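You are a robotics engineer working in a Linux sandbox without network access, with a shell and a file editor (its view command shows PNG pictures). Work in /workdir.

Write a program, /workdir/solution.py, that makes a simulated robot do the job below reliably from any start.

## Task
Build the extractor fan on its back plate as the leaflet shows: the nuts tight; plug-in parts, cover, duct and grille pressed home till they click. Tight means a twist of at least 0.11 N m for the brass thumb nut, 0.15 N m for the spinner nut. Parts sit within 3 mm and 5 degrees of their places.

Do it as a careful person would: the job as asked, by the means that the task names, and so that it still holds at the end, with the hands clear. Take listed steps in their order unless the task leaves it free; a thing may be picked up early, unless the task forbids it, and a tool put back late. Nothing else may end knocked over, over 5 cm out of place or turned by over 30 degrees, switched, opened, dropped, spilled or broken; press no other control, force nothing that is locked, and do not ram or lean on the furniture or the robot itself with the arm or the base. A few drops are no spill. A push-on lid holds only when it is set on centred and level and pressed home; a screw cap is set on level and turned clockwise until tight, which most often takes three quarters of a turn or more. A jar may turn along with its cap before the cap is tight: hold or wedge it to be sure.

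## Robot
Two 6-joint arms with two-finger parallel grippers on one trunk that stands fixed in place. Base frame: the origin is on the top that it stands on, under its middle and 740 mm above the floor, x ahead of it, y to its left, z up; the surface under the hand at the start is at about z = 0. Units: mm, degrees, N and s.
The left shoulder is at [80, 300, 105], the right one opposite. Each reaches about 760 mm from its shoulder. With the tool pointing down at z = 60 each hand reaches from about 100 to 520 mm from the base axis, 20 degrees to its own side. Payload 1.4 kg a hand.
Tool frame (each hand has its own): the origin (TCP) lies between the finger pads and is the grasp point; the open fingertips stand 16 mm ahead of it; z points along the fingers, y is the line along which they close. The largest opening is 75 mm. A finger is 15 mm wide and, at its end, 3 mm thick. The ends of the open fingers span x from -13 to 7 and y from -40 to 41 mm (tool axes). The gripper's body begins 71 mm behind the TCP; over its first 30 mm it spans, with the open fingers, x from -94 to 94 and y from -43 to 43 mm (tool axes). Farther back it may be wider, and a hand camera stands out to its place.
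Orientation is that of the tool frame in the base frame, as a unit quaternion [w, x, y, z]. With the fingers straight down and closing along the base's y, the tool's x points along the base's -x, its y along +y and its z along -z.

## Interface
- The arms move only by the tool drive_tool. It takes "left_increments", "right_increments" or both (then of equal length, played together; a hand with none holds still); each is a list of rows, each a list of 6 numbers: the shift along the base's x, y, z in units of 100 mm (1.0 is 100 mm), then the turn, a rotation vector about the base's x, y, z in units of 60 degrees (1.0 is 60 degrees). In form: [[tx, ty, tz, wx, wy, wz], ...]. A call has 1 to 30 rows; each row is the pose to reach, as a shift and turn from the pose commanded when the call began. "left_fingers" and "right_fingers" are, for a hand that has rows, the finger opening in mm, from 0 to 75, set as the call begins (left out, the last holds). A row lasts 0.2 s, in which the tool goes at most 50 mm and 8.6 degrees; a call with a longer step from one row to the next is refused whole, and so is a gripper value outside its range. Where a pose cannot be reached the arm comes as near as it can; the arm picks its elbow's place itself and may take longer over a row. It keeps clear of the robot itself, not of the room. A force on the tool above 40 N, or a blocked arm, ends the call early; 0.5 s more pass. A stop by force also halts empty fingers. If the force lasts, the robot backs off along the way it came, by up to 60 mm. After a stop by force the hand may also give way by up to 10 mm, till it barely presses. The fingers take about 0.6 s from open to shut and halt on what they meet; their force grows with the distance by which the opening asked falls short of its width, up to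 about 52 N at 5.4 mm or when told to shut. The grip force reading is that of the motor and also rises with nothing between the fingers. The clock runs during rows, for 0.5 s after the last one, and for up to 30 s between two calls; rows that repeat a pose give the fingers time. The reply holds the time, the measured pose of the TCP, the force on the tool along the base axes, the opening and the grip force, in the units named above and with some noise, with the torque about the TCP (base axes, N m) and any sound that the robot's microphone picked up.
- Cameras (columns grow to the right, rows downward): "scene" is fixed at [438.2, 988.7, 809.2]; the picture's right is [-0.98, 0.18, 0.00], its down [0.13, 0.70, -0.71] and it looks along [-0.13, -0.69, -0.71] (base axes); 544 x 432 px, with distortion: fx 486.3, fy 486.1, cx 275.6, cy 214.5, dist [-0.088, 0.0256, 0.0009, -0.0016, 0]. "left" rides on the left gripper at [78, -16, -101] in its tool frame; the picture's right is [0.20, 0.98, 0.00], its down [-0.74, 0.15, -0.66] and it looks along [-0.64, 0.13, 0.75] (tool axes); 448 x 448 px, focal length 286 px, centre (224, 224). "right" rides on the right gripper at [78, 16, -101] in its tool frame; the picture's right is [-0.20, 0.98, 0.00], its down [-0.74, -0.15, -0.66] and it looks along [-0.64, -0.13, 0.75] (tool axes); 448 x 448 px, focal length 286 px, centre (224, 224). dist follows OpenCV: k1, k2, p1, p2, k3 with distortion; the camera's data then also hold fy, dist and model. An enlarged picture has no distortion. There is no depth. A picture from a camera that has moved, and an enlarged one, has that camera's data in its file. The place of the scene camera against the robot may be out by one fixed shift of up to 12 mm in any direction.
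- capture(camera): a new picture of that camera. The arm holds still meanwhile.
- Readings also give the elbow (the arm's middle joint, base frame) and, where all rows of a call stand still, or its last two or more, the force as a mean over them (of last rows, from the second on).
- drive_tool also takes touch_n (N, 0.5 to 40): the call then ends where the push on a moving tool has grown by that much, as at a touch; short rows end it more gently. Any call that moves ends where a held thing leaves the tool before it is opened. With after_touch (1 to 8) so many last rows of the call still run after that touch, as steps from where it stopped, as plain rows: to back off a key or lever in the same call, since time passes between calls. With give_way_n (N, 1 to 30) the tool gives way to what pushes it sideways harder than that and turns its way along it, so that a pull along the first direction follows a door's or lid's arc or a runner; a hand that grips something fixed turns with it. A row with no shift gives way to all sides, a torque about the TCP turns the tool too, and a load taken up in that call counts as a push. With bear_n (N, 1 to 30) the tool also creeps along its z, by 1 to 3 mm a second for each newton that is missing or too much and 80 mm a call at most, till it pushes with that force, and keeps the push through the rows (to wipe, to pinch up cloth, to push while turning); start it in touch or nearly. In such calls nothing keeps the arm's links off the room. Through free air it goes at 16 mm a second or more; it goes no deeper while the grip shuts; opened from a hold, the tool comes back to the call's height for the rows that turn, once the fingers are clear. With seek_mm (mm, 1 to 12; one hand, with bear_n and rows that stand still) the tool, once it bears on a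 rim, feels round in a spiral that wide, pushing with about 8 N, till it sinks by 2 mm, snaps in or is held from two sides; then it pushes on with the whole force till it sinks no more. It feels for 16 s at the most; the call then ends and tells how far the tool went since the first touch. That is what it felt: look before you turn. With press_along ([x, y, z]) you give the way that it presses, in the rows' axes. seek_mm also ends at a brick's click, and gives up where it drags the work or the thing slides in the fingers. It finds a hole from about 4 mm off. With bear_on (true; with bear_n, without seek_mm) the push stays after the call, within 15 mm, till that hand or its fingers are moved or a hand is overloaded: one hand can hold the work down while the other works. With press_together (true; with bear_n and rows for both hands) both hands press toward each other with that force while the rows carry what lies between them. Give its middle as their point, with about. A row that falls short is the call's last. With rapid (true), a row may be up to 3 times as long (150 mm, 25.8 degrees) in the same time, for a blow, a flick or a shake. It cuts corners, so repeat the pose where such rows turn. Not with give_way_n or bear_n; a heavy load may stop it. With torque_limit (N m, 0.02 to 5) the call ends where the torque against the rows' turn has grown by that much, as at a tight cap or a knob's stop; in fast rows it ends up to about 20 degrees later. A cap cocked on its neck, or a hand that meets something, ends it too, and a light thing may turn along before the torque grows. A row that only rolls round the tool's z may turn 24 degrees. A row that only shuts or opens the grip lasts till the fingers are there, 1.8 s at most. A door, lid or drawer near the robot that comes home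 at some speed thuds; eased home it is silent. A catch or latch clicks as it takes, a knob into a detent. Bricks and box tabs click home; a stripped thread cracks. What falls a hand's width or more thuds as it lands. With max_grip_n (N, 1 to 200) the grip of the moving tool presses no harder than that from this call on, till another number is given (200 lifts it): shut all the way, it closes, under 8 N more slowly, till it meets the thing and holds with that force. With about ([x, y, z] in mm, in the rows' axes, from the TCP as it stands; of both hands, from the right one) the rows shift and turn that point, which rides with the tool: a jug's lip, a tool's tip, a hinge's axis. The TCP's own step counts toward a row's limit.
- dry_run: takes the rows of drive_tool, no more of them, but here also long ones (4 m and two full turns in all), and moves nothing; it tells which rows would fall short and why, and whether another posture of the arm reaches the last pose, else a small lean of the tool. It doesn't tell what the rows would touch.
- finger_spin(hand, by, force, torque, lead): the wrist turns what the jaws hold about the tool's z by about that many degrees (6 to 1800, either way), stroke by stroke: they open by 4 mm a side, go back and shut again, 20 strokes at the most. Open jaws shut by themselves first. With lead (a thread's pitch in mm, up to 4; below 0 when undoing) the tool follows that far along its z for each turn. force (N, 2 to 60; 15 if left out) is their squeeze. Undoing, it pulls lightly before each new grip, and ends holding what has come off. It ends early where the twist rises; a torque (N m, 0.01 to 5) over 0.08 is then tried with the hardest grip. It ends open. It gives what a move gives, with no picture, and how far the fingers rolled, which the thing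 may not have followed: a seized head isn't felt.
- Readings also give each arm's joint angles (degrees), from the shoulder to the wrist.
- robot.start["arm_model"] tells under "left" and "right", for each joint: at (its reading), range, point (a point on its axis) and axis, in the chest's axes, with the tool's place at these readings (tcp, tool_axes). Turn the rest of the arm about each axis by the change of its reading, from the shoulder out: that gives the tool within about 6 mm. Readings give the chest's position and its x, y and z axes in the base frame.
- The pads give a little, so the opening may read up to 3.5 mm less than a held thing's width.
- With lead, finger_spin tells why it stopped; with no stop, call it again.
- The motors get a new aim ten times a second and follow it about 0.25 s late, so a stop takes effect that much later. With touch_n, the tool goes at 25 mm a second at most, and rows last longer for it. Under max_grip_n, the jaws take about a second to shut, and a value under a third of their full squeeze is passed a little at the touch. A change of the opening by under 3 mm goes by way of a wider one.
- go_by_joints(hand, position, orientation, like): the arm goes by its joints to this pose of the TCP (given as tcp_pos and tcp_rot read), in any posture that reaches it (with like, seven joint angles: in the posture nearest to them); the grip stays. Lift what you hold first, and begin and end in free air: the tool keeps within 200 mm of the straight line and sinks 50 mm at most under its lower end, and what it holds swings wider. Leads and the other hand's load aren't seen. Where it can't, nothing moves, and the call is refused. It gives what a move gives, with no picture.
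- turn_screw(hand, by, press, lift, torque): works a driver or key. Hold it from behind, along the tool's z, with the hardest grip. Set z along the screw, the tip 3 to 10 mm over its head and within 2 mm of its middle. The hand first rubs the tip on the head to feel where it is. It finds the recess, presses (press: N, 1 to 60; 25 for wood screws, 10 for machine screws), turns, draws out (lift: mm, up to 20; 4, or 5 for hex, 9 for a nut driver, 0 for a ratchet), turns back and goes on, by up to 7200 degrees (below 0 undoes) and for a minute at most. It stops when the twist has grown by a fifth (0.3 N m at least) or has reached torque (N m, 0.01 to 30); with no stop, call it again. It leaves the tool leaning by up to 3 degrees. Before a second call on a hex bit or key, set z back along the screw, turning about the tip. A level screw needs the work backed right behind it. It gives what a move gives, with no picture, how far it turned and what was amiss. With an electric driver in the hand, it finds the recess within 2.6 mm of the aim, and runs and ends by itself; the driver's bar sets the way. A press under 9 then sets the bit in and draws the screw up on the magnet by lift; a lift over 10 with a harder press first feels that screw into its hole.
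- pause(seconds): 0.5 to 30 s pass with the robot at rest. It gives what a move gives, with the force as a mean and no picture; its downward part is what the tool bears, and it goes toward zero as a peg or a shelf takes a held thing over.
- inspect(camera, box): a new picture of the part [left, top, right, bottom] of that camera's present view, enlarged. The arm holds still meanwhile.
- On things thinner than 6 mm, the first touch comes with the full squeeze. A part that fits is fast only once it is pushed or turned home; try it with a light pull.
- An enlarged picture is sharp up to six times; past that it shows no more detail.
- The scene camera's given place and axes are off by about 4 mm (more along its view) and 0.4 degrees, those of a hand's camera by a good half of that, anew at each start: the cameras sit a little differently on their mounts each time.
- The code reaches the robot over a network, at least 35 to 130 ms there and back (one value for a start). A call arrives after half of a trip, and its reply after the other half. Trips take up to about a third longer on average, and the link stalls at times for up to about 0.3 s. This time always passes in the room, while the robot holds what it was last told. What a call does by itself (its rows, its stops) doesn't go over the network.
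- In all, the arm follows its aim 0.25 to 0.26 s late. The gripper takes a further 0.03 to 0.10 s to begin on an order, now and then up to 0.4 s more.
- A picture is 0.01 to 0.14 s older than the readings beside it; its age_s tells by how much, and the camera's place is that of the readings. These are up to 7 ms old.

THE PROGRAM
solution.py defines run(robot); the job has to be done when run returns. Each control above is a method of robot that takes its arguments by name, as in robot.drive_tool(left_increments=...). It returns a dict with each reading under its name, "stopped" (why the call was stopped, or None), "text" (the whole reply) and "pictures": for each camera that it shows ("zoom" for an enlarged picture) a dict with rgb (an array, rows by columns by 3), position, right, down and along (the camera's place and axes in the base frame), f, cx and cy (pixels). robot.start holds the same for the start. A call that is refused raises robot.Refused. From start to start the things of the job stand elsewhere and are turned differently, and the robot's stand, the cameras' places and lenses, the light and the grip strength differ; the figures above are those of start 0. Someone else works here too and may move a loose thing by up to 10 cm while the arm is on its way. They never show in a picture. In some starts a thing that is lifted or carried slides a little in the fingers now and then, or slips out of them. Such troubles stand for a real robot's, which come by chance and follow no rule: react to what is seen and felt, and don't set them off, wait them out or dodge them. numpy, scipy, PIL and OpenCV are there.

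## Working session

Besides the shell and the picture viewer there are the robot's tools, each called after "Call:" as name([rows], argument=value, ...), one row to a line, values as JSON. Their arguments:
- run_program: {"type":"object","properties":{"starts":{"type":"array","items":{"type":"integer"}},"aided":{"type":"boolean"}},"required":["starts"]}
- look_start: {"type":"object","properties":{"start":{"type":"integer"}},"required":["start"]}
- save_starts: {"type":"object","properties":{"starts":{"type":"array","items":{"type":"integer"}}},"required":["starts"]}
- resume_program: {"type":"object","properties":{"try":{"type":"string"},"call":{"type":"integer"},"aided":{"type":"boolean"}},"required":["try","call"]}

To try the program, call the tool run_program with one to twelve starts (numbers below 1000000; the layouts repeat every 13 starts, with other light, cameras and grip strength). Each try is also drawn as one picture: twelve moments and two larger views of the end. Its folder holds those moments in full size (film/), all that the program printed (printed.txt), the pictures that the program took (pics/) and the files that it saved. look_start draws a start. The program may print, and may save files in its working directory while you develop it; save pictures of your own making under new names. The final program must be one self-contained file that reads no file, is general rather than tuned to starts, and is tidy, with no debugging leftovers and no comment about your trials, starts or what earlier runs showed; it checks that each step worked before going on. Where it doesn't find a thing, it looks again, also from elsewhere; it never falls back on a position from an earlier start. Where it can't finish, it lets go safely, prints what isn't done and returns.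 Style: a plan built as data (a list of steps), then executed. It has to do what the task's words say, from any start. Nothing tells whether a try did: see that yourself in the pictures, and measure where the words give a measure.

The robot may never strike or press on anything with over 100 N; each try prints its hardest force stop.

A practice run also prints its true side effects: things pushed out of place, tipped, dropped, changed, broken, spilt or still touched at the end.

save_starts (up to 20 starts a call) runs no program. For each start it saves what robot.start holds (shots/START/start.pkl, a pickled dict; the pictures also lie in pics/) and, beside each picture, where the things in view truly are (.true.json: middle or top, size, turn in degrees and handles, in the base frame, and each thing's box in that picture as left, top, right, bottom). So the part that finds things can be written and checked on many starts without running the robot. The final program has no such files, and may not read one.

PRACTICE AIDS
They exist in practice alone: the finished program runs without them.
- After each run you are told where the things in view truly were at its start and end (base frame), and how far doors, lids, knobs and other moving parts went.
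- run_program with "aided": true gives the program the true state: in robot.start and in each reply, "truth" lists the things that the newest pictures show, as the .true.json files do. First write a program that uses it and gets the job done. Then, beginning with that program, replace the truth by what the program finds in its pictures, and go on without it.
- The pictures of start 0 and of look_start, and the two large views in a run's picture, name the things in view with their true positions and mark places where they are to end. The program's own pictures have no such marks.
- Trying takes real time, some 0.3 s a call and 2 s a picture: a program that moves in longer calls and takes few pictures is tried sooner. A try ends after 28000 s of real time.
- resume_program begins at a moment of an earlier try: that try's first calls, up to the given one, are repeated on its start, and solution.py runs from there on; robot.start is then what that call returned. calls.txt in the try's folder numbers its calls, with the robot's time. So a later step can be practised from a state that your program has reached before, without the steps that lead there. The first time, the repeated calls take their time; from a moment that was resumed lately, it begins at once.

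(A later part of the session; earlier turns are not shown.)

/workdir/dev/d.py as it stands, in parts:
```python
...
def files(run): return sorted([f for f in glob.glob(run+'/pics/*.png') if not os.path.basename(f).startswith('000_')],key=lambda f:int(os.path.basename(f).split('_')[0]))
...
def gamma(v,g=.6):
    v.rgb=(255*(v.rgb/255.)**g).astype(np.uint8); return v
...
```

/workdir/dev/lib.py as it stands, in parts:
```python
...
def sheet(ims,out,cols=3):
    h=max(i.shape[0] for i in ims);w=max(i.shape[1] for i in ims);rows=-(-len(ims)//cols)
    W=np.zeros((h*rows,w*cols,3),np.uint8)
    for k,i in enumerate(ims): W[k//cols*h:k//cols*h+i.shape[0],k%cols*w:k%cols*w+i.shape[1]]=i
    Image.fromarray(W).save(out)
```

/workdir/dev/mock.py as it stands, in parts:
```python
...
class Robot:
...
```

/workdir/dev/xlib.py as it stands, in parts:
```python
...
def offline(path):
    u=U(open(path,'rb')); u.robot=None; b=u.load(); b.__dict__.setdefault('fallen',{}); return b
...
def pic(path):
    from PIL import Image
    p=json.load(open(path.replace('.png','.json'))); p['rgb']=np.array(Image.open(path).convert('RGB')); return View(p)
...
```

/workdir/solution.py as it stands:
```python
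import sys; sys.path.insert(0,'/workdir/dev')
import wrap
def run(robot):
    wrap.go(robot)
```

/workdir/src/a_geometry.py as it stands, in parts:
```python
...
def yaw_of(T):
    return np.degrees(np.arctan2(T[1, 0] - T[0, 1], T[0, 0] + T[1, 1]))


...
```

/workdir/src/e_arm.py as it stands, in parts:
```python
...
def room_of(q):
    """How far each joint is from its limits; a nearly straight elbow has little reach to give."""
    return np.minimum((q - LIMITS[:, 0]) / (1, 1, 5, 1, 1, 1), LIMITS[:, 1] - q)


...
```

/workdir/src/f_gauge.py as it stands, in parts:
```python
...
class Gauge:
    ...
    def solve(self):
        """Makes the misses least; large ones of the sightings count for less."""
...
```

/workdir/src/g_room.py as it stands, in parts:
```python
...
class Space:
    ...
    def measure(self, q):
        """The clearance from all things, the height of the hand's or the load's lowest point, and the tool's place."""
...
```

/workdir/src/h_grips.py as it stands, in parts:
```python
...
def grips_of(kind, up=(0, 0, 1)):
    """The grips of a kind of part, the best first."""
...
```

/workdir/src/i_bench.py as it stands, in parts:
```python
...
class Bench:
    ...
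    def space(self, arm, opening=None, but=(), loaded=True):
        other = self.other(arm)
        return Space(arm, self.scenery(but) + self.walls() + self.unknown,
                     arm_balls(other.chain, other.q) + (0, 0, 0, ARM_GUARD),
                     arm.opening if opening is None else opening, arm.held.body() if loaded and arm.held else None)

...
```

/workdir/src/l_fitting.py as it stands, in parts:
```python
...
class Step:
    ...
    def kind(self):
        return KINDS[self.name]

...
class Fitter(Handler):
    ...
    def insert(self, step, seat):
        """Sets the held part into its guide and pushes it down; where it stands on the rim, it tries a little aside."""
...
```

```bash
cd /workdir; cat src/c_models.py; grep -v "    look\|stroke" runs/051_start66/log.txt | awk '/STEP 10/{p=1} /STEP 11/{p=0} p' | tail -32 | cut -c1-160
```

```text
# ---------------------------------------------------------------------------------------------- models

TABLE, WHITE, WOOD, VENT = (58, 82, 68), (170, 168, 158), (135, 95, 55), (98, 98, 96)
RED, YELLOW, BLACK, BLUE = (135, 38, 35), (160, 118, 28), (30, 30, 30), (40, 70, 115)
BRASS, OLIVE, COPPER = (150, 115, 45), (66, 64, 24), (75, 42, 18)
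STEEL, IRON, GREY = (92, 92, 90), (58, 58, 56), (115, 115, 112)

# The plate's frame lies on the table under the middle of the duct ring, with x toward the sockets.
DECK = 18.0
STUD_ANGLES = (90.0, 210.0, 330.0)
STUDS = 44 * heading(np.array(STUD_ANGLES))
STUD_TOP, RING_TOP, SOCKET_TOP, SOCKET_X = DECK + 25, DECK + 6, DECK + 6.3, 96.0


def plate_model():
    solids = [block((-92, 142), (-88, 88), (0, 12), WOOD, bevel=2, step=5),
              block((-73, 123), (-73, 73), (12, DECK), WHITE, bevel=2, step=5),
              Round(58.9, DECK, RING_TOP - 0.3, WHITE, bore=55.1, bevel=0.4),
              Round(12.3, DECK, SOCKET_TOP - 0.3, YELLOW, at=(SOCKET_X, 40), bore=9.45, bevel=0.3, step=2)]
    for k, half in zip(range(-2, 3), (16.0, 44.35, 53.0, 44.35, 16.0)):
        solids.append(block((-half, half), 21.04 * k + np.array([-9.3, 9.3]), (DECK - 1, DECK + 0.1), VENT,
                            side=VENT, step=3))
    solids += [Round(3, DECK, STUD_TOP, STEEL, at=stud[:2], bevel=1.5) for stud in STUDS]
    for sign in (-1, 1):
        for y, a, b, colour in ((0, 14.5, 8.5, RED), (-40, 10.5, 9.5, BLACK)):
            for xs, ys in (((sign * a, sign * (a + 2.75)), (-b - 2.75, b + 2.75)),
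                           ((-a, a), (sign * b, sign * (b + 2.75)))):
                solids.append(block(xs, ys, (DECK, SOCKET_TOP), colour, standing(SOCKET_X, y), bevel=0.5, step=2))
        solids.append(block((SOCKET_X - 18.5, SOCKET_X + 18.5), (sign * 56.5, sign * 59.5), (DECK, DECK + 4.6), WHITE,
                            bevel=0.5))
        solids += [block((x - 10, x + 10), (sign * 69, sign * 85.2), (12, DECK + 1.8), STEEL, bevel=0.8) for x in (-58, 55)]
    return Model(solids)


def motor_model():
    solids = [Round(21, 0, 15.2, STEEL, (60, 66, 60), bevel=0.7), Round(21.1, 15.2, 25.6, COPPER, COPPER),
              Round(21, 25.6, 31, IRON, (80, 80, 76), bevel=0.8), Round(8.8, 31, 35.5, IRON, IRON, bevel=0.5),
              Round(3.9, 35.5, 78, IRON, (80, 84, 78), bevel=1.2)]
    for angle, stud in zip(STUD_ANGLES, STUDS):
        solids += [Round(8.8, 8.6, 11, STEEL, at=stud[:2], bore=3.9, bevel=0.3, step=1),
                   block((15, 39), (-7.1, 7.1), (8.6, 11), STEEL, standing(0, 0, angle), bevel=0.5)]
    return Model(solids)


def impeller_model():
    blades = [block((15, 53), (-12.8, 12.8), (-0.9, 0.9), BLUE, standing(0, 0, angle, 9.4) @ pose(R=turn(32 * X)),
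                    side=BLUE, bevel=0.5) for angle in range(0, 360, 60)]
    return Model([Round(19.3, 0, 30, BLUE, bore=4.1, bevel=1)] + blades)


def grille_model():
    rings = [Round(25 + 8.54 * k, 7.8, 10.3, WHITE, bore=22.1 + 8.54 * k, step=4) for k in range(4)]
    return Model([Round(58.5, 0, 7.8, WHITE, bore=54.65, bevel=0.3), Round(62.5, 7.8, 10.3, WHITE, bore=54.65, bevel=0.3),
                  Round(17.3, 7.8, 24, WHITE, bevel=1)] + rings, veil=[Round(58, 7.8, 10.3, WHITE)])


MODELS = {
    "grommet": Model([Round(8, 0, 10, BLACK, (20, 20, 20), bevel=0.6, step=1)]),
    "motor": motor_model(),
    "thumb nut": Model([Round(6.7, 0, 8, BRASS, OLIVE, bevel=0.7, step=1),
                        Round(8.55, 8, 22, BRASS, OLIVE, bore=3.2, bevel=0.5, step=1)]),
    "damp sensor": Model([block((-10, 10), (-9, 9), (0, 26), BLACK, bevel=1.6, step=1.3)]),
    "timer": Model([block((-14, 14), (-8, 8), (0, 30), RED, bevel=1.6, step=1.3)]),
    "capacitor": Model([Round(9, 0, 32, YELLOW, bevel=1.4, step=1), Round(7.45, 31, 32.1, VENT, VENT, step=1)]),
    "cover": Model([block((-22, 22), (-63, 63), (0, 42), WHITE, bevel=2.3)]),
    "impeller": impeller_model(),
    "spinner nut": Model([Round(12.6, 0, 14, VENT, (86, 88, 86), top_radius=13.05, bevel=1.4, step=1),
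                          Round(13.3, 14, 20, VENT, VENT, top_radius=8.2, bevel=0.5, step=1),
                          Round(4.9, -0.1, 1, BLACK, step=1)], shine=0.92),
    "duct": Model([Round(62.5, 0, 92, WHITE, bore=59.35, bevel=0.5)]),
    "grille": grille_model(),
}
PLATE = plate_model()
LEAFLET = Model([Hull([(x, y + back, z) for x in (-210, 210) for y, z in ((-96.5, 0), (55, 265)) for back in (0, 4)],
                      WHITE, WHITE, step=6), block((-210, 210), (-94, 96.5), (0, 3), WHITE, step=6)])
WALL = Model([block((-1200, 1200), (105, 900), (0, 900), WHITE, step=99)])  # in the frame of the leaflet
MAST = Model([Round(48, 0, 40, GREY), Round(36, 40, 110, BLACK),
              Hull([(x + dx, dy, z) for x, z in ((0, 100), (-110, 480)) for dx in (-26, 26) for dy in (-26, 26)], BLACK)])
ARM_FOOT = Model([block((-40, 40), (-102, 102), (0, 6), BLACK), Round(44, 6, 70, BLACK), Round(55, 70, 140, BLACK)])

# Sections through a finger, in the tool's frame: z, the x of its back, and its thickness.
FINGER = ((16, -5.5, 2.0), (0, -19.5, 4.8), (-12, -28, 7), (-48, -54, 22))
TIP = FINGER[0][0]


def finger_solids(opening):
    return [Hull([(x, sign * (opening / 2 + y), z) for z, back, thick in pair
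                  for x in (back, 7) for y in (0, thick)], BLACK, BLACK, bevel=0.5, step=1.5)
            for pair in zip(FINGER, FINGER[1:]) for sign in (-1, 1)]


@lru_cache(None)
def hand_model(opening):
    wide = opening / 2 + 25
    return Model(finger_solids(opening)
                 + [block((-60, 7), (sign * opening / 2, sign * wide), (-62, -48), BLACK, traced=False) for sign in (-1, 1)]
                 + [block((-94, -5), (-max(wide, 43), max(wide, 43)), (-101, -52), BLACK, traced=False)], fine=4)
 2675    sight m 0.91 570 jump [-0.8  0.4  0.4] held 0.88 rel [ 0.  -0.4  7.9] lean [ 0.  -0.2] yaw -0.0 d292
 2676     trim 1 pulses, off [ 0.7 -0.2  3.3  0.  -0.1  0. ]
 2676    sight m 0.90 591 jump [0.7 0.  0.1] held 0.89 rel [ 0.  -0.8  7.9] lean [0. 0.] yaw -0.0 d293
 2678     trim 1 pulses, off [ 0.7 -0.3  3.1 -0.1 -0.1  0. ]
 2681    push to 0 4 N -> rel [ 0.3 -1.5  3.7] F [6.5, -0.8, 11.4] catches 0 w 43.0
 2684    push to 0 8 N -> rel [ 0.  -1.5  0.7] F [3.3, -0.1, 13.2] catches 0 w 43.0
 2685    push to 0 12 N -> rel [ 0.2 -1.8 -0.2] F [3.2, -1.2, 17.5] catches 0 w 43.0
 2687    WATCH m 0.08 best 0.78 moved [ 0.8 -0.2  0.2 -0.1  1.5 -0.1] d294
 2687    sight m 0.90 570 jump [-0.1 -0.3 -0.4] held 0.78 rel [-0.1 -0.7  2.1] lean [-0.1 -1.6] yaw 0.2 d295
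 2691    WATCH m 0.61 best 0.91 moved [0.1 0.2 0.  0.  0.1 0.1] d296
 2691    sight m 0.91 569 jump [-0.4 -0.4  0.6] held 0.91 rel [ 0.1 -1.6  6.7] lean [ 0.2 -0.4] yaw 0.1 d297
 2696     trim 5 pulses, off [ 0.9 -0.3  4.7 -0.4 -0.9  0. ]
 2696    WATCH m 0.54 best 0.76 moved [0.  0.5 0.  0.1 0.  0.4] d298
 2696    sight m 0.91 575 jump [ 0.4  0.3 -0.1] held 0.76 rel [-0.9 -0.6  9.4] lean [0.5 0.9] yaw -0.6 d299
 2706     trim 9 pulses, off [ 1.1 -0.2  4.5 -0.5 -1.   0.2]
 2709    push to 0 4 N -> rel [-0.2 -0.5  3.1] F [1.5, -0.6, 9.6] catches 0 w 43.0
 2711    push to 0 8 N -> rel [-0.3 -1.1  2.3] F [-0.3, -0.6, 13.8] catches 0 w 43.0
 2713    push to 0 12 N -> rel [ 0.2 -1.   1.7] F [-3.3, -0.8, 15.9] catches 0 w 43.0
 2714    sight m 0.91 562 jump [ 0.1  0.4 -0.5] held 0.74 rel [-0.4 -1.   4.6] lean [0.  0.4] yaw 0.1 d300
 2718    sight m 0.92 604 jump [ 0.  -0.2  0.5] held 0.82 rel [ 2.  -0.1  8.3] lean [0. 0.] yaw 0.3 d301
 2722     trim 3 pulses, off [ 0.9 -0.2  3.4 -0.4 -0.2  0.1]
 2722    WATCH m 0.58 best 0.92 moved [ 0.  -0.3 -0.1 -0.1  0.  -0.3] d302
 2722    sight m 0.92 577 jump [-0.2  0.1 -0.2] held 0.92 rel [ 0.3 -0.9  8.2] lean [0.3 0.2] yaw 0.4 d303
 2727     trim 5 pulses, off [ 1.1 -0.2  3.7 -0.1 -0.2 -0.1]
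 2731    push to 0 4 N -> rel [-0.5 -0.8  1.8] F [3.2, -0.4, 10.7] catches 0 w 43.0
 2733    push to 0 8 N -> rel [ 0.2 -1.1  0.8] F [3.3, -0.2, 13.0] catches 0 w 43.0
 2734    push to 0 12 N -> rel [-0.2 -1.3 -0.6] F [3.3, 0.4, 17.0] catches 0 w 43.0
 2736    WATCH m 0.14 best 0.81 moved [ 0.6 -0.3  0.1 -0.1  1.1 -0.2] d304
 2736    sight m 0.90 548 jump [-0.1 -0.4 -0.2] held 0.81 rel [ 0.  -0.9  1.6] lean [ 0.2 -1.1] yaw 0.3 d305
 2748       reply left w 2.0 [389.8 224.3  74.4] F [0.6, -0.3, 7.7] | None | ['heard: snap']
 2755    press_on [94.7  8.4 76.2] catches 1
 2755 PRINT Fitted: cover
```

```bash
cd /workdir; grep -v "    look\|stroke" runs/051_start66/log.txt | awk '$1>=1530 && $1<=1605' | cut -c1-160; cat dev/d.py
```

```text
 1530    held w 43.3 m 0.97 off [-0.8  0.4 -2.3 -0.5 -0.5 -0.1] d071
 1536    sight m 0.91 681 jump [-0.3  0.2  0. ] held 0.90 rel [-0.1  0.1 43.1] lean [0.  0.2] yaw -0.3 d072
 1538    WATCH m 0.60 best 0.86 moved [ 0.1 -0.2  0.  -0.1  0.  -0.4] d073
 1538    sight m 0.90 643 jump [0.1 0.3 0. ] held 0.86 rel [-0.3 -0.1 19.3] lean [-0.1  0.1] yaw 0.2 d074
 1541    sight m 0.91 620 jump [ 0.1 -0.5 -0.1] held 0.70 rel [ 0.9 -0.4 10. ] lean [-0.2 -0.2] yaw 0.2 d075
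 1544     trim 3 pulses, off [ 1.1  0.   4.9 -0.3 -1.  -0.1]
 1544    WATCH m 0.56 best 0.90 moved [ 0.  -0.3  0.  -0.1  0.  -0.4] d076
 1544    sight m 0.91 586 jump [ 0.  -0.1  0. ] held 0.90 rel [-0.3 -1.   9.6] lean [0.2 0.9] yaw 0.4 d077
 1548     trim 3 pulses, off [ 1.  -0.1  5.1 -0.4 -0.9  0. ]
 1551    push to 0 4 N -> rel [ 0.  -0.5  3.5] F [-1.2, 0.7, 9.1] catches 0 w 43.3
 1553    push to 0 8 N -> rel [ 0.7 -0.9  3. ] F [-0.6, -2.0, 12.3] catches 0 w 43.3
 1555    push to 0 12 N -> rel [ 0.  -1.1  0.7] F [0.9, 0.8, 14.6] catches 0 w 43.3
 1556    WATCH m 0.16 best 0.81 moved [ 0.5 -0.4  0.1 -0.1  1.  -0.4] d078
 1556    sight m 0.90 564 jump [ 0.1  0.1 -0.1] held 0.81 rel [-0.2 -0.5  2.7] lean [-0.1 -1. ] yaw 0.3 d079
 1560    sight m 0.91 571 jump [-0.7  0.   0.1] held 0.87 rel [ 0.1 -0.9  7.9] lean [ 0.  -0.2] yaw 0.1 d080
 1563     trim 3 pulses, off [ 0.7 -0.2  3.7  0.2 -0.2 -0.2]
 1563    sight m 0.89 587 jump [ 0.3 -0.5  0.2] held 0.89 rel [0.2 0.5 8.1] lean [-0.1  0.2] yaw -0.1 d081
 1572     trim 8 pulses, off [ 0.9 -0.3  3.6 -0.1 -0.2 -0.1] droop [0.1 0.  0.  0.  0.  0. ]
 1575    push to 0 4 N -> rel [ 0.4 -0.1  4.1] F [0.5, -0.8, 10.6] catches 0 w 43.2
 1577    push to 0 8 N -> rel [ 0.8 -0.7  3.2] F [0.3, -0.9, 11.8] catches 0 w 43.2
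 1579    push to 0 12 N -> rel [ 0.6 -0.5  1.8] F [1.5, -1.0, 16.7] catches 0 w 43.2
 1581    WATCH m 0.53 best 0.84 moved [-0.1 -0.1 -0.1 -0.1 -0.3 -0.3] d082
 1581    sight m 0.91 563 jump [ 0.4  0.7 -0.5] held 0.84 rel [-0.1 -0.2  4.8] lean [-0.5  0.3] yaw 0.0 d083
 1584    WATCH m 0.60 best 0.85 moved [ 0.  -0.1  0.  -0.1  0.  -0.2] d084
 1584    sight m 0.91 574 jump [-0.2  0.4  0.4] held 0.85 rel [0.7 0.2 9. ] lean [-0.4 -0.3] yaw -0.0 d085
 1590     trim 5 pulses, off [ 1.2 -0.3  5.6  0.2 -1.  -0.1] droop [0.1 0.  0.  0.  0.  0. ]
 1590    sight m 0.90 588 jump [ 0.1 -0.6  0. ] held 0.85 rel [ 0.4 -1.9 10.3] lean [-0.2  1. ] yaw -0.1 d086
 1592     trim 2 pulses, off [ 1.4 -0.1  5.5  0.1 -1.  -0.1] droop [0.1 0.  0.  0.  0.  0. ]
 1596    push to 0 4 N -> rel [ 0.7 -1.3  3.6] F [2.4, -1.6, 12.1] catches 0 w 43.2
 1598    push to 0 8 N -> rel [ 1.2 -1.8  2.4] F [1.2, -1.3, 12.0] catches 0 w 43.2
 1599    push to 0 12 N -> rel [ 1.3 -2.  -0.4] F [2.8, -0.8, 14.5] catches 0 w 43.2
 1601    WATCH m 0.44 best 0.76 moved [0.6 0.  0.2 0.  1.2 0. ] d087
 1601    sight m 0.90 556 jump [ 0.   0.6 -0.2] held 0.76 rel [ 0.2 -0.9  1.8] lean [-0.3 -1.3] yaw 0.1 d088
 1604    WATCH m 0.49 best 0.90 moved [0.  0.4 0.  0.1 0.  0.3] d089
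 1604    sight m 0.90 585 jump [-0.5 -0.8  0.3] held 0.90 rel [ 0.3 -1.3  8.9] lean [ 0.1 -0.2] yaw -0.0 d090
"""python dev/d.py RUN n1 n2 ... [-w]: draws dumps (close view only unless -w) to /tmp/d.png"""
from xlib import *
import glob,re
def files(run): return sorted([f for f in glob.glob(run+'/pics/*.png') if not os.path.basename(f).startswith('000_')],key=lambda f:int(os.path.basename(f).split('_')[0]))
def model(k): return {'plate':PLATE,'leaflet':LEAFLET}.get(k) or MODELS[k]
def load(run,n):
    d=pickle.load(open(f'{run}/d/{int(n):03d}.pkl','rb')); F=files(run); d['views']=[pic(F[k-1]) for k in d['pics']]
    d['bodies']=[Body(model(k),T) for k,T in d['targets']]; d['hand']=Body(hand_model(round(d['opening'])),d['tool'],True); return d
def gamma(v,g=.6):
    v.rgb=(255*(v.rgb/255.)**g).astype(np.uint8); return v
def look_of(b,run,n,opening=10):
    f=files(run)[n-1]; v=pic(f); arm=b.left if 'left' in f else b.right
    nominal=np.eye(4); s=arm.chain.side
    nominal[:3,3]=(78,-16*s,-101); A=np.array([[.2*s,.98,0],[-.74,.15*s,-.66],[-.64,.13*s,.75]]).T; nominal[:3,:3]=Rotation.from_matrix(A).as_matrix()
    q=arm.ideal.solve(v.read@inverse(nominal),-9)
    return replace(b.outlook(arm,q,opening),view=v)
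if __name__=='__main__':
    a=sys.argv[1:]; wide='-w' in a; raw='-r' in a; a=[x for x in a if x[0]!='-']; ims=[]; run=None
    for n in a:
        if not n.isdigit(): run='/workdir/runs/'+n; continue
        d=load(run,n)
        for v in d['views'] if wide else d['views'][-1:]:
            im=lib.overlay(S,gamma(v),d['cam'],[] if raw else d['bodies'],[d['hand']],1); im=cv2.resize(im,(448,448)); cv2.putText(im,n,(5,20),0,.7,(255,255,0),2); ims.append(im)
    lib.sheet(ims,'/tmp/d.png',min(len(ims),4 if len(ims)>6 else 3))
```

```bash
cd /workdir; cat src/h_grips.py src/g_room.py; ls runs/051_start70/*.state; ls runs/051_start70/pics | sed -n 38,46p
```

```text
# ---------------------------------------------------------------------------------------------- grips

@dataclass
class Hold:
    """A place to grip a part: where the fingertips' middle goes, the way they close and the width.

    Fingers that come askew by some degrees turn the part by so much as they shut. A curved wall settles in the
    middle of the pads, which lies some mm `aside` of their tips. A hold that costs over 10 serves only to carry.
    """
    at: tuple
    closing: np.ndarray
    width: float
    cost: float = 0.0
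    skew: float = 0.0
    aside: float = 0.0


def all_round(height, width):
    return [Hold((0, 0, height), heading(azimuth), width) for azimuth in range(0, 360, 12)]


def across_box(height, along_x, along_y):
    """Holds on opposite faces of a box; those that come askew are for where the arm cannot reach otherwise."""
    return [Hold((0, 0, height + 5 * bool(skew)), heading(azimuth), along_y if azimuth % 180 else along_x, abs(skew), skew)
            for azimuth in range(0, 360, 90) for skew in (0, -15, 15, -30, 30) if azimuth % 180 or abs(skew) < 30]


@dataclass(eq=False)
class Kind:
    """A kind of part, with its weight in N. It looks the same after a turn by `period` degrees (0: any turn).

    `falls` are the turns by which it may come to rest when it falls. A reversible part has the same shape upside down.
    """
    name: str
    count: int
    weight: float
    period: float
    hues: tuple
    holds: list
    falls: tuple = ()
    reversible: bool = False

    @property
    def model(self):
        return MODELS[self.name]

    @cached_property
    def centre(self):
        """The point on the part's axis around which most of it lies."""
        return self.model.cloud.mean(0).round() * Z

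    def resting(self, R, at):
        """The pose of such a part on the table, turned by R and with its centre over a point."""
        return pose((*(at[:2] - R[:2] @ self.centre), -(self.model.corners @ R[2]).min()), R)

    def settled(self, T, up):
        """The pose on the table that is nearest to T and has some way up."""
        return self.resting(levelled(T[:3, :3], up), carry(T, self.centre))

    def turns(self, R, least):
        """The turns about the vertical, at least so many, that cover all the ways a part turned by R can look."""
        period = self.period if abs(R[2, 2]) > 0.5 else 180 if self.reversible else 360
        count = max(least, int(period * self.model.reach / 500)) if period else 1
        return [turn(Z * yaw) @ R for yaw in sorted(wrap(np.arange(count) / count, 1) * period, key=abs)]

    def facing(self, T, way):
        """Of a pose and one that looks the same upside down, that in which the part's top points more or less some way."""
        return T @ pose(2 * self.centre, turn(180 * X)) if self.reversible and T[:3, 2] @ way < -0.5 else T

    @cached_property
    def bulk(self):
        """The side of a square that is about as large as the part looks."""
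        grid = np.mgrid[-120:120:1.0, -120:120:1.0].reshape(2, -1).T
        eye = 3000 * unit(np.array([1.0, 0.5, 1.6]))
        rays = unit(grid @ np.linalg.svd(eye[None])[2][1:] - eye)
        return np.sqrt((cast([Body(self.model, np.eye(4))], eye, rays)[2] >= 0).sum())


ON_SIDE, ON_END, ON_HEAD = 90 * X, 90 * Y, 180 * X
KINDS = {kind.name: kind for kind in (
    Kind("grommet", 3, 0.0, 0, ("black", "grey"), all_round(2.5, 16), (ON_SIDE,), True),
    Kind("motor", 1, 1.5, 120, ("black", "grey", "wood"), all_round(18, 42), (112 * X,)),
    Kind("thumb nut", 3, 0.2, 0, ("yellow", "wood"), all_round(13, 17), (ON_SIDE, ON_HEAD)),
    Kind("damp sensor", 1, 0.1, 180, ("black", "grey"), across_box(12, 20, 18), (ON_SIDE, ON_END), True),
    Kind("timer", 1, 0.1, 180, ("red",), across_box(14, 28, 16), (ON_SIDE, ON_END), True),
    Kind("capacitor", 1, 0.1, 0, ("yellow", "wood"), all_round(15, 18), (ON_SIDE, ON_HEAD)),
    Kind("cover", 1, 0.5, 180, ("grey",),
         [Hold((0, y, 33 if skew else 20), heading(azimuth), 44, abs(y) / 3 + abs(skew), skew)
          for y, azimuth, skew in product(range(-48, 49, 12), (0, 180), (0, -12, 12, -24, 24))]),
    Kind("impeller", 1, 0.4, 60, ("blue",), all_round(19.5, 38.5)),
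    Kind("spinner nut", 1, 0.1, 0, ("grey",), all_round(3, 26), (ON_SIDE, ON_HEAD)),
    Kind("duct", 1, 1.2, 0, ("grey",), [Hold(61 * heading(azimuth) + 64 * Z, heading(azimuth + flip), 3, aside=-5)
                                        for azimuth in range(0, 360, 12) for flip in (0, 180)], (ON_SIDE,)),
    Kind("grille", 1, 0.5, 0, ("grey",), all_round(12.5, 34.5)))}


@dataclass(eq=False)
class Part:
    """A part and its pose: in the base frame when loose, the tool's when held, and the plate's when fitted."""
    kind: Kind
    T: np.ndarray
    merit: float = 0.0

    def body(self, frame=np.eye(4), unsure=False):
        return Body(self.kind.model, frame @ self.T, unsure)

    @property
    def centre(self):
        return carry(self.T, self.kind.centre)

    @property
    def up(self):
        """The way up, in the part's own frame."""
        return self.T[2, :3]

    @property
    def upright(self):
        return self.up[2] > 0.5


def backed(T, by):
    return T @ pose((0, 0, -by))


@dataclass(eq=False)
class Grip:
    """The tool's pose in a part's frame, and how far back along the fingers its approach begins.

    The part is put down again with the vector `lands` of its frame pointing up, and comes to rest with `ends` so.
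    """
    kind: Kind
    T: np.ndarray
    tilt: float
    width: float
    back: float
    cost: float
    askew: np.ndarray
    lands: np.ndarray
    ends: np.ndarray

    @property
    def only_to_carry(self):
        return self.cost - abs(self.tilt) > 10

    @property
    def opening(self):
        return round(np.clip(self.width + 16 + abs(yaw_of(self.askew)), 32, 75))

    def on(self, T, back=0.0):
        """The pose of the open hand at a part that stands at T, or so far back along the fingers."""
        return backed(T @ self.askew @ self.T, back)

    @cached_property
    def fits(self):
        """Whether the open hand is clear of the part itself."""
        hand, T = hand_model(self.opening), self.on(np.eye(4))
        return min(self.kind.model.distance(carry(T, hand.cloud)).min(),
                   hand.distance(carry(inverse(T), self.kind.model.cloud)).min()) > 1.2


TILTS = (0, 8, -8, 15, -15, 24, -24, 31, -31, 38, -38, 44, -44, 50, -50, -56, -62)
LOW_TILTS = (-44, 31)  # Beyond these the hand's body meets the table when the fingertips are near it.


def tilted_grips(kind, hold, up):
    """The grips at a hold on a part in whose frame `up` points up. A grip is tilted about the line along which it closes."""
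    closing, at, fallen = hold.closing, np.array(hold.at, float), up[2] < 0.5
    if fallen:
        at[2] = max(at[2], kind.centre[2])
    for tilt in TILTS if abs(closing @ up) < 0.01 and not (fallen and hold.skew) else ():
        R = np.c_[np.cross(closing, up), closing, up] @ turn(Y * tilt) @ DOWN
        tcp = at - R @ (hold.aside, 0, TIP - 4)
        tcp += up * (at @ up - 5 * fallen - min((tcp + R @ (x, 0, TIP)) @ up for x in (FINGER[0][1], 7)))
        back = min(((kind.model.corners - at) @ up).max() + 15, 38) / -(R[:, 2] @ up)
        askew = pose(at, turn(Z * hold.skew)) @ inverse(pose(at))
        yield Grip(kind, pose(tcp, R), tilt, hold.width, back, abs(tilt) + hold.cost + 100 * fallen, askew, up, up)


def righted(grip):
    """Versions of a grip that tip a fallen part far enough to rock onto its foot or, from its head, onto its side."""
    closing, up = grip.T[:3, 1], grip.lands
    for angle in (-90, 90) if up[2] < -0.5 else [np.degrees(np.arctan2(np.cross(Z, up) @ closing, up[2]))]:
        by = np.clip(grip.tilt + angle, *LOW_TILTS) - grip.tilt
        if by * np.sign(angle) >= np.ptp(LOW_TILTS):
            yield replace(grip, cost=grip.cost - 80, lands=up @ turn(closing * by), ends=up @ turn(closing * angle))


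@lru_cache(None)
def grips_of(kind, up=(0, 0, 1)):
    """The grips of a kind of part, the best first."""
    up = unit(np.array(up, float))
    grips = [grip for hold in kind.holds for grip in tilted_grips(kind, hold, up)]
    if up[2] < 0.5:
        grips += [version for grip in grips for version in righted(grip)]
        lengthwise = [Hold(kind.centre, way, kind.model.high[2], 20) for way in (Z, -Z) if kind.model.high[2] < 40]
        grips += [grip for hold in lengthwise for grip in tilted_grips(kind, hold, up)]
    return sorted(grips, key=lambda grip: grip.cost)


# ---------------------------------------------------------------------------------------------- free space

TRAVEL_HEIGHT, TRAVEL_MARGIN = 105.0, 25.0
ARM_GUARD = 45.0  # The robot will not bring its arms nearer to each other than this.


def arm_balls(chain, q):
    """Balls (x, y, z, radius) that cover the arm behind the hand: the camera and wrist first, the upper arm last."""
    (shoulder, elbow, joint, middle), T = chain.skeleton(q)
    aside = -16 * chain.side
    hand = carry(T, [(84, aside, -108), (50, aside, -118), (18, aside, -122), (-44, 0, -120)])
    wrist_motor = middle + 72 * unit(np.cross(middle - joint, np.cross(elbow - shoulder, joint - elbow)))
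    links = [a + (b - a) * share for a, b in ((joint, elbow), (elbow, shoulder)) for share in (0, 0.2, 0.4, 0.6, 0.8)]
    return np.c_[np.vstack([hand, wrist_motor, middle, links]), [22, 16, 16, 48, 42, 42, 42, 36, 36, 36, 42, 50, 42, 38, 38, 42]]


def distance_to(bodies, points, radii=0.0, limit=40.0):
    """The least distance, up to limit, between some balls and some bodies."""
    radii = np.broadcast_to(radii, len(points))
    low, high = points.min(0) - radii.max(), points.max(0) + radii.max()
    for body in bodies:
        model, middle = body.model, body.middle
        if norm(middle - np.clip(middle, low, high)) < model.reach + limit:
            own = (points - body.T[:3, 3]) @ body.T[:3, :3]
            to_box = norm(own - np.clip(own, model.low, model.high))
            near = to_box - radii < limit
            if near.any():
                apart = model.distance(own[near])
                limit = min(limit, (np.where(to_box[near] > 0, np.maximum(apart, to_box[near]), apart) - radii[near]).min())
    return limit


@dataclass
class Space:
    """What one arm must keep clear of, with its fingers at some opening and a load (a body in the tool's frame)."""
    arm: Arm
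    bodies: list
    other_arm: np.ndarray
    opening: float
    load: Body = None
    floor: float = 4.0

    def points(self, T):
        cloud = hand_model(round(self.opening)).cloud
        return carry(T, cloud if self.load is None else np.vstack([cloud, carry(self.load.T, self.load.model.cloud)]))

    def measure(self, q):
        """The clearance from all things, the height of the hand's or the load's lowest point, and the tool's place."""
        T, balls = self.arm.chain.tool(q), arm_balls(self.arm.chain, q)
        points = self.points(T)
        behind_fingers = np.flatnonzero(hand_model(round(self.opening)).cloud[:, 2] < -40)
        clear = min(distance_to(self.bodies, points), distance_to(self.bodies, balls[:11, :3], balls[:11, 3]),
                    min((balls[:11, 2] - balls[:11, 3]).min(), points[behind_fingers, 2].min()) - self.floor)
        coarse = np.c_[points[::12], np.full(len(points[::12]), 8.0)]
        for one, other in ((np.vstack([coarse, balls]), self.other_arm), (np.vstack([coarse, balls[:4]]), balls[12:])):
            clear = min(clear, (norm(one[:, None, :3] - other[:, :3]) - one[:, 3:] - other[:, 3]).min())
        return clear, points[:, 2].min(), T[:3, 3]

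    def free(self, q, margin=TRAVEL_MARGIN, height=TRAVEL_MARGIN):
        if q is None:
            return False
        clear, low, _ = self.measure(q)
        return clear >= margin and low >= height

    def raised(self, q, height, reach=np.inf):
        """Joint angles that lift everything held to the height, drawn in to reach, with as little tilt as will do."""
        T = self.arm.chain.tool(q)
        out = (T[:3, 3] - T[:3, :3] @ WRIST_TO_TCP - self.arm.chain.base) * (1, 1, 0)
        T = shifted(T, -unit(out) * max(0, norm(out) - reach))
        for tilt in range(0, 61, 6):
            tilted = pose(T[:3, 3], turn(np.cross(unit(out), Z) * tilt) @ T[:3, :3])
            lifted = self.arm.chain.solve(shifted(tilted, Z * max(0, height - self.points(tilted)[:, 2].min())))
            if lifted is not None:
                return lifted
        return q

    def detours(self, start, goal):
        """Corners through which a path may run, the plainest first."""
        def drawn_back(q):
            further = self.arm.chain.solve(self.arm.chain.tool(q) @ pose(-45 * Z))
            return [q] if further is None else [q, further]

        yield []
        for height, reach in ((120, np.inf), (160, np.inf), (130, 330), (220, np.inf), (190, 270), (300, 330)):
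            for leave, come in product(drawn_back(start), drawn_back(goal)):
                first, last = self.raised(leave, height, reach), self.raised(come, height, reach)
                for middle in ([], [np.r_[first[:4], last[4:]]], [np.r_[last[:4], first[4:]]]):
                    yield [leave, first, *middle, last, come]
                yield [leave, self.raised(leave, 120), first, last, self.raised(come, 120), come]

    def route(self, start, goal):
        """A path of joint angles that runs high and clear of everything, with less margin if need be; or None."""
        ends, known = [self.measure(q) for q in (start, goal)], {}

        def leeway(q):
            """The share of the wanted clearance that a posture has; less is wanted near the two ends."""
            key = q.round(2).tobytes()
            if key not in known:
                clear, low, at = self.measure(q)
                wanted = min(TRAVEL_MARGIN, *(c - 3 + 0.12 * norm(at - p) for c, _, p in ends))
                high = min(TRAVEL_HEIGHT, *(h - 12 + 0.6 * norm((at - p)[:2]) for _, h, p in ends))
                known[key] = (low >= high) * (1.0 if clear >= wanted else clear / max(wanted, 3))
            return known[key]

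        for share in (1.0, 0.7, 0.45):
            for via in self.detours(start, goal):
                corners = [start, *via, goal]
                path = [q for a, b in zip(corners, corners[1:]) if a is not b
                        for q in np.linspace(a, b, int(abs(b - a).max() / 3) + 2)[1:]]
                if all(leeway(q) >= share for q in path[::4] + path):
                    return path or [goal]
        return None
runs/051_start70/s00.state
runs/051_start70/s01.state
runs/051_start70/s03.state
runs/051_start70/s04.state
runs/051_start70/s05.state
runs/051_start70/s06.state
runs/051_start70/s07.state
runs/051_start70/s08.state
runs/051_start70/s09.state
runs/051_start70/s10.state
runs/051_start70/s11.state
runs/051_start70/s12.state
runs/051_start70/s13.state
runs/051_start70/s14.state
runs/051_start70/skip02.state
runs/051_start70/survey.state
1003_zoom.png
100_left.json
100_left.png
1018_zoom.json
1018_zoom.png
1019_left.json
1019_left.png
1029_zoom.json
1029_zoom.png
```

```bash
cd /workdir; cat > /tmp/t.py <<'E'
import sys; sys.path.insert(0,'/workdir/dev')
from xlib import *
import d as D
F=D.files('/workdir/runs/051_start70')
ims=[]
for n in (37,38,39,41):
    v=pic(F[n-1]); ims.append(cv2.resize(D.gamma(v).rgb,(600,600)))
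lib.sheet(ims,'/tmp/d.png',2)
b=offline('/workdir/runs/051_start70/skip02.state')
print([(p.kind.name,p.T[:3,3].round(0),round(p.merit,2)) for p in b.loose]); print(b.left.chain.base,b.right.chain.base)
E
timeout 200 python /tmp/t.py; grep -n "grommet" runs/051_start70/log.txt | sed -n 14,40p | cut -c1-160
```

```text
[('timer', array([253.,  -6.,   0.]), np.float64(0.92)), ('grommet', array([118., 311.,   0.]), 0.3), ('duct', array([467., 340.,   0.]), np.float64(0.89)), ('grille', array([256., 441.,   0.]), np.float64(0.89)), ('impeller', array([ 468., -140.,    0.]), np.float64(0.85)), ('thumb nut', array([535., 160.,   0.]), np.float64(0.83)), ('thumb nut', array([177., -50.,   0.]), np.float64(0.81)), ('capacitor', array([ 275., -218.,    0.]), np.float64(0.79)), ('motor', array([ 319., -136.,    0.]), np.float64(0.79)), ('thumb nut', array([122., -52.,   0.]), np.float64(0.79)), ('damp sensor', array([ 478., -291.,    0.]), np.float64(0.65)), ('cover', array([658., -78.,   0.]), np.float64(0.64)), ('spinner nut', array([104.,  72.,   0.]), np.float64(0.59)), ('grommet', array([ 506., -139.,    0.]), np.float64(0.36))]
[ 55.23 301.58   2.25] [  63.93 -305.84    0.31]
40:  251    loose grommet m 0.96 68 moved [-2.1  0.7  0.   0.   0.   0. ] rise 0.1 up [0. 0. 1.] d007
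52:  282    fitted? grommet m 0.96 119 off [ 0.3  0.   0.1  0.  -0.1  0. ] sd [0.2 0.1 0.5 0.5 0.5 3. ]
53:  282 PRINT Fitted: grommet
54:  282 STEP 2 grommet
55:  282   pick left grommet [205. 285.] tilt 0 skew 0
56:  291    loose grommet m 0.00 52 moved [-3.6 15.4  0.   0.   0.   0. ] rise 5.5 up [0. 0. 1.] d013
58:  291     notice pic 37 + grommet(120,313|0.84) - grommet(205,285|0.00)
59:  291 TROUBLE Trouble('the grommet is not where it was') ['install', 'fetch', 'pick', 'reach_for']
60:  291 PRINT Trying again: the grommet is not where it was.
61:  291 STEP 2 grommet
62:  298 TROUBLE Trouble('no hand can grip the grommet') ['install', 'fetch', 'bring_near']
63:  298 PRINT Trying again: no hand can grip the grommet.
64:  298 STEP 2 grommet
66:  317 TROUBLE Trouble('no hand can grip the grommet') ['install', 'fetch', 'bring_near']
67:  317 PRINT Trying again: no hand can grip the grommet.
68:  317 STEP 2 grommet
70:  343 TROUBLE Trouble('no hand can grip the grommet') ['install', 'fetch', 'bring_near']
71:  343 PRINT Trying again: no hand can grip the grommet.
72:  343 STEP 2 grommet
74:  372 TROUBLE Trouble('no hand can grip the grommet') ['install', 'fetch', 'bring_near']
75:  372 PRINT Trying again: no hand can grip the grommet.
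76:  372 STEP 2 grommet
78:  391 TROUBLE Trouble('no hand can grip the grommet') ['install', 'fetch', 'bring_near']
79:  391 PRINT Trying again: no hand can grip the grommet.
80:  391 STEP 2 grommet
82:  406 TROUBLE Trouble('no hand can grip the grommet') ['install', 'fetch', 'bring_near']
83:  406 PRINT Trying again: no hand can grip the grommet.
```

View /tmp/d.png

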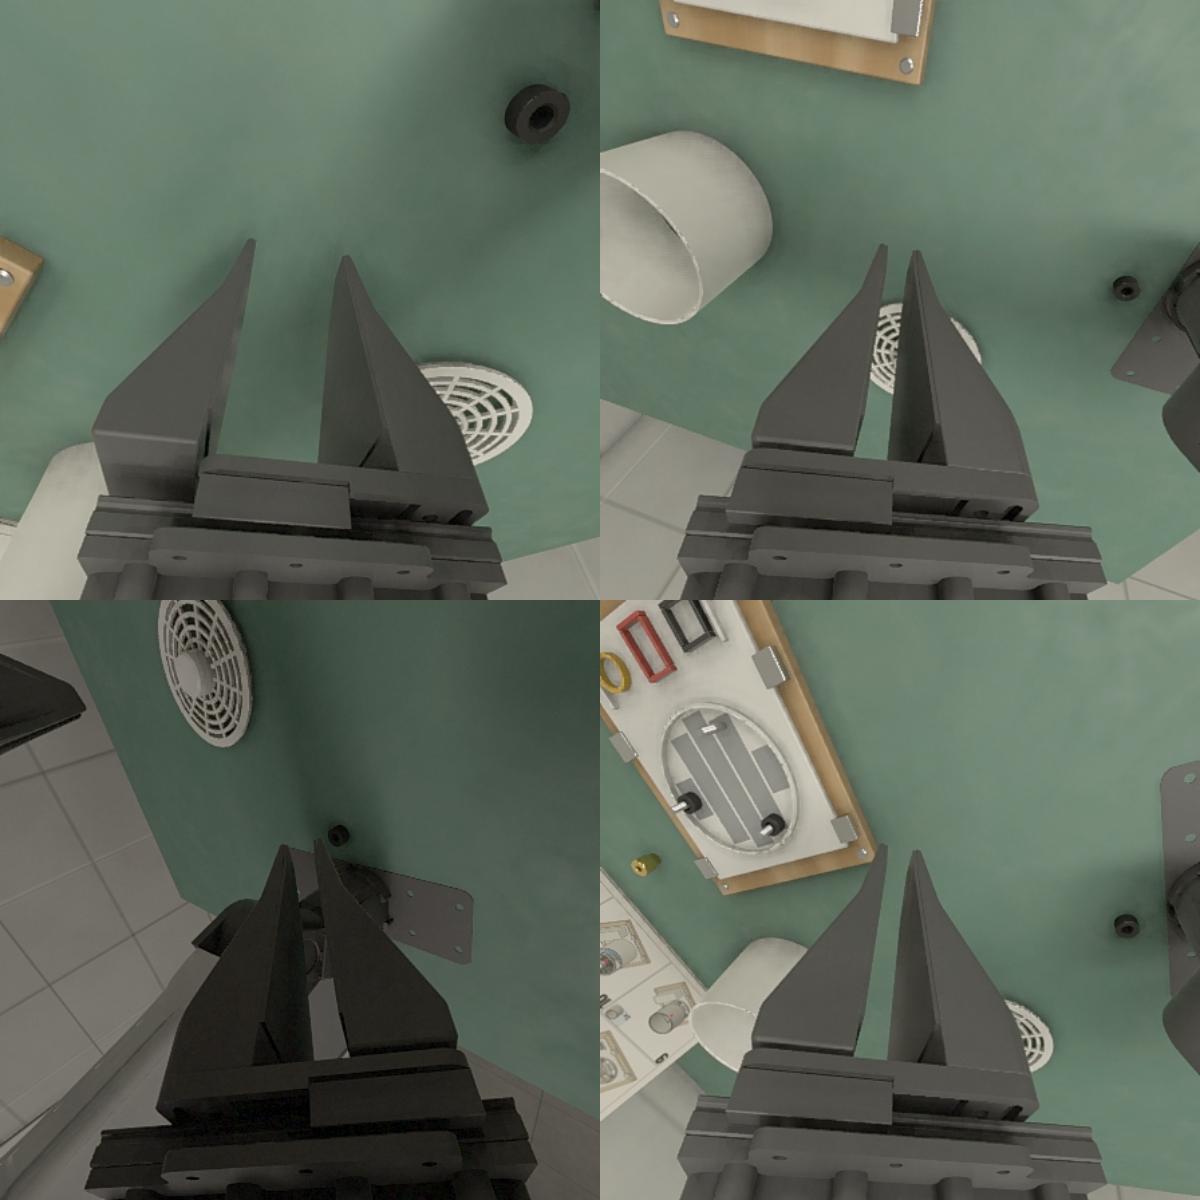

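```bash
cd /workdir; cat > /tmp/t.py <<'E'
import sys; sys.path.insert(0,'/workdir/dev')
from xlib import *
import mock
b=offline('/workdir/runs/051_start70/skip02.state')
r=mock.Robot(0); b.robot=r
for a in b.arms: a.robot=r; a.q=PARKED.copy(); a.sent=a.q
part=[p for p in b.loose if p.kind.name=='grommet'][0]
for arm in b.arms:
    rows=[]
    for g in grips_of(part.kind):
        qs=[arm.chain.solve(g.on(part.T,g.back*s),-50) for s in (0,.5,1)]
        if any(q is None for q in qs): continue
        room=min(room_of(q).min() for q in qs)
        if room<0: continue
        sp=b.space(arm,g.opening,[part],False)
        c=min(sp.measure(q)[0] for q in qs)
        rows.append((round(c,1),round(room,1),g.tilt,round(yaw_of(g.on(part.T))),g.fits,qs[0].round(0)))
    rows.sort(key=lambda r:-r[0]); print(arm.name,len(rows))
    for x in rows[:10]: print('  ',x)
E
timeout 300 python /tmp/t.py; grep -c "guard refuses" runs/051_start70/log.txt
```

```text
left 266
   (np.float64(-3.7), np.float64(15.7), 31, 65, np.True_, array([-47.,   1., 145.,  66.,  80.,  14.]))
   (np.float64(-4.0), np.float64(14.0), 38, 65, np.True_, array([-49.,  10., 142.,  67.,  79.,  12.]))
   (np.float64(-4.3), np.float64(16.0), 31, 77, np.True_, array([-56.,  -1., 147.,  65.,  79.,  17.]))
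   (np.float64(-4.4), np.float64(13.4), 38, 53, np.True_, array([-40.,  11., 140.,  68.,  81.,   9.]))
   (np.float64(-4.4), np.float64(14.7), 38, 77, np.True_, array([-58.,   8., 144.,  66.,  78.,  14.]))
   (np.float64(-4.5), np.float64(15.3), 38, 89, np.True_, array([-67.,   5., 147.,  65.,  76.,  16.]))
   (np.float64(-5.8), np.float64(16.1), 31, 89, np.True_, array([-65.,  -4., 149.,  65.,  77.,  20.]))
   (np.float64(-6.2), np.float64(16.7), 24, 77, np.True_, array([-54., -10., 149.,  65.,  80.,  20.]))
   (np.float64(-6.3), np.float64(15.4), 31, 53, np.True_, array([-39.,   3., 143.,  66.,  82.,  11.]))
   (np.float64(-8.4), np.float64(16.8), 24, 65, np.True_, array([-45.,  -8., 148.,  65.,  81.,  17.]))
right 43
   (np.float64(-33.3), np.float64(6.6), -62, 137, np.True_, array([ 74.,  60.,  53.,  26.,  39., -42.]))
   (np.float64(-37.2), np.float64(10.3), -62, 125, np.True_, array([ 75.,  51.,  71.,   5.,  49., -27.]))
   (np.float64(-41.6), np.float64(4.3), -56, 137, np.True_, array([ 75.,  63.,  42.,  39.,  44., -45.]))
   (np.float64(-44.0), np.float64(12.4), -62, 113, np.True_, array([ 78.,  46.,  82.,  -7.,  61., -17.]))
   (np.float64(-47.5), np.float64(8.6), -56, 125, np.True_, array([ 76.,  53.,  63.,  18.,  53., -31.]))
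   (np.float64(-50.3), np.float64(13.6), -62, 101, np.True_, array([ 80.,  43.,  88., -14.,  74.,  -8.]))
   (np.float64(-52.7), np.float64(10.8), -56, 113, np.True_, array([ 78.,  48.,  74.,   6.,  63., -19.]))
   (np.float64(-55.6), np.float64(6.4), -50, 125, np.True_, array([ 77.,  57.,  52.,  31.,  57., -34.]))
   (np.float64(-55.6), np.float64(14.2), -62, 89, np.True_, array([ 84.,  42.,  91., -16.,  87.,  -1.]))
   (np.float64(-56.7), np.float64(12.1), -56, 101, np.True_, array([ 81.,  45.,  80.,  -1.,  75., -10.]))
0
```

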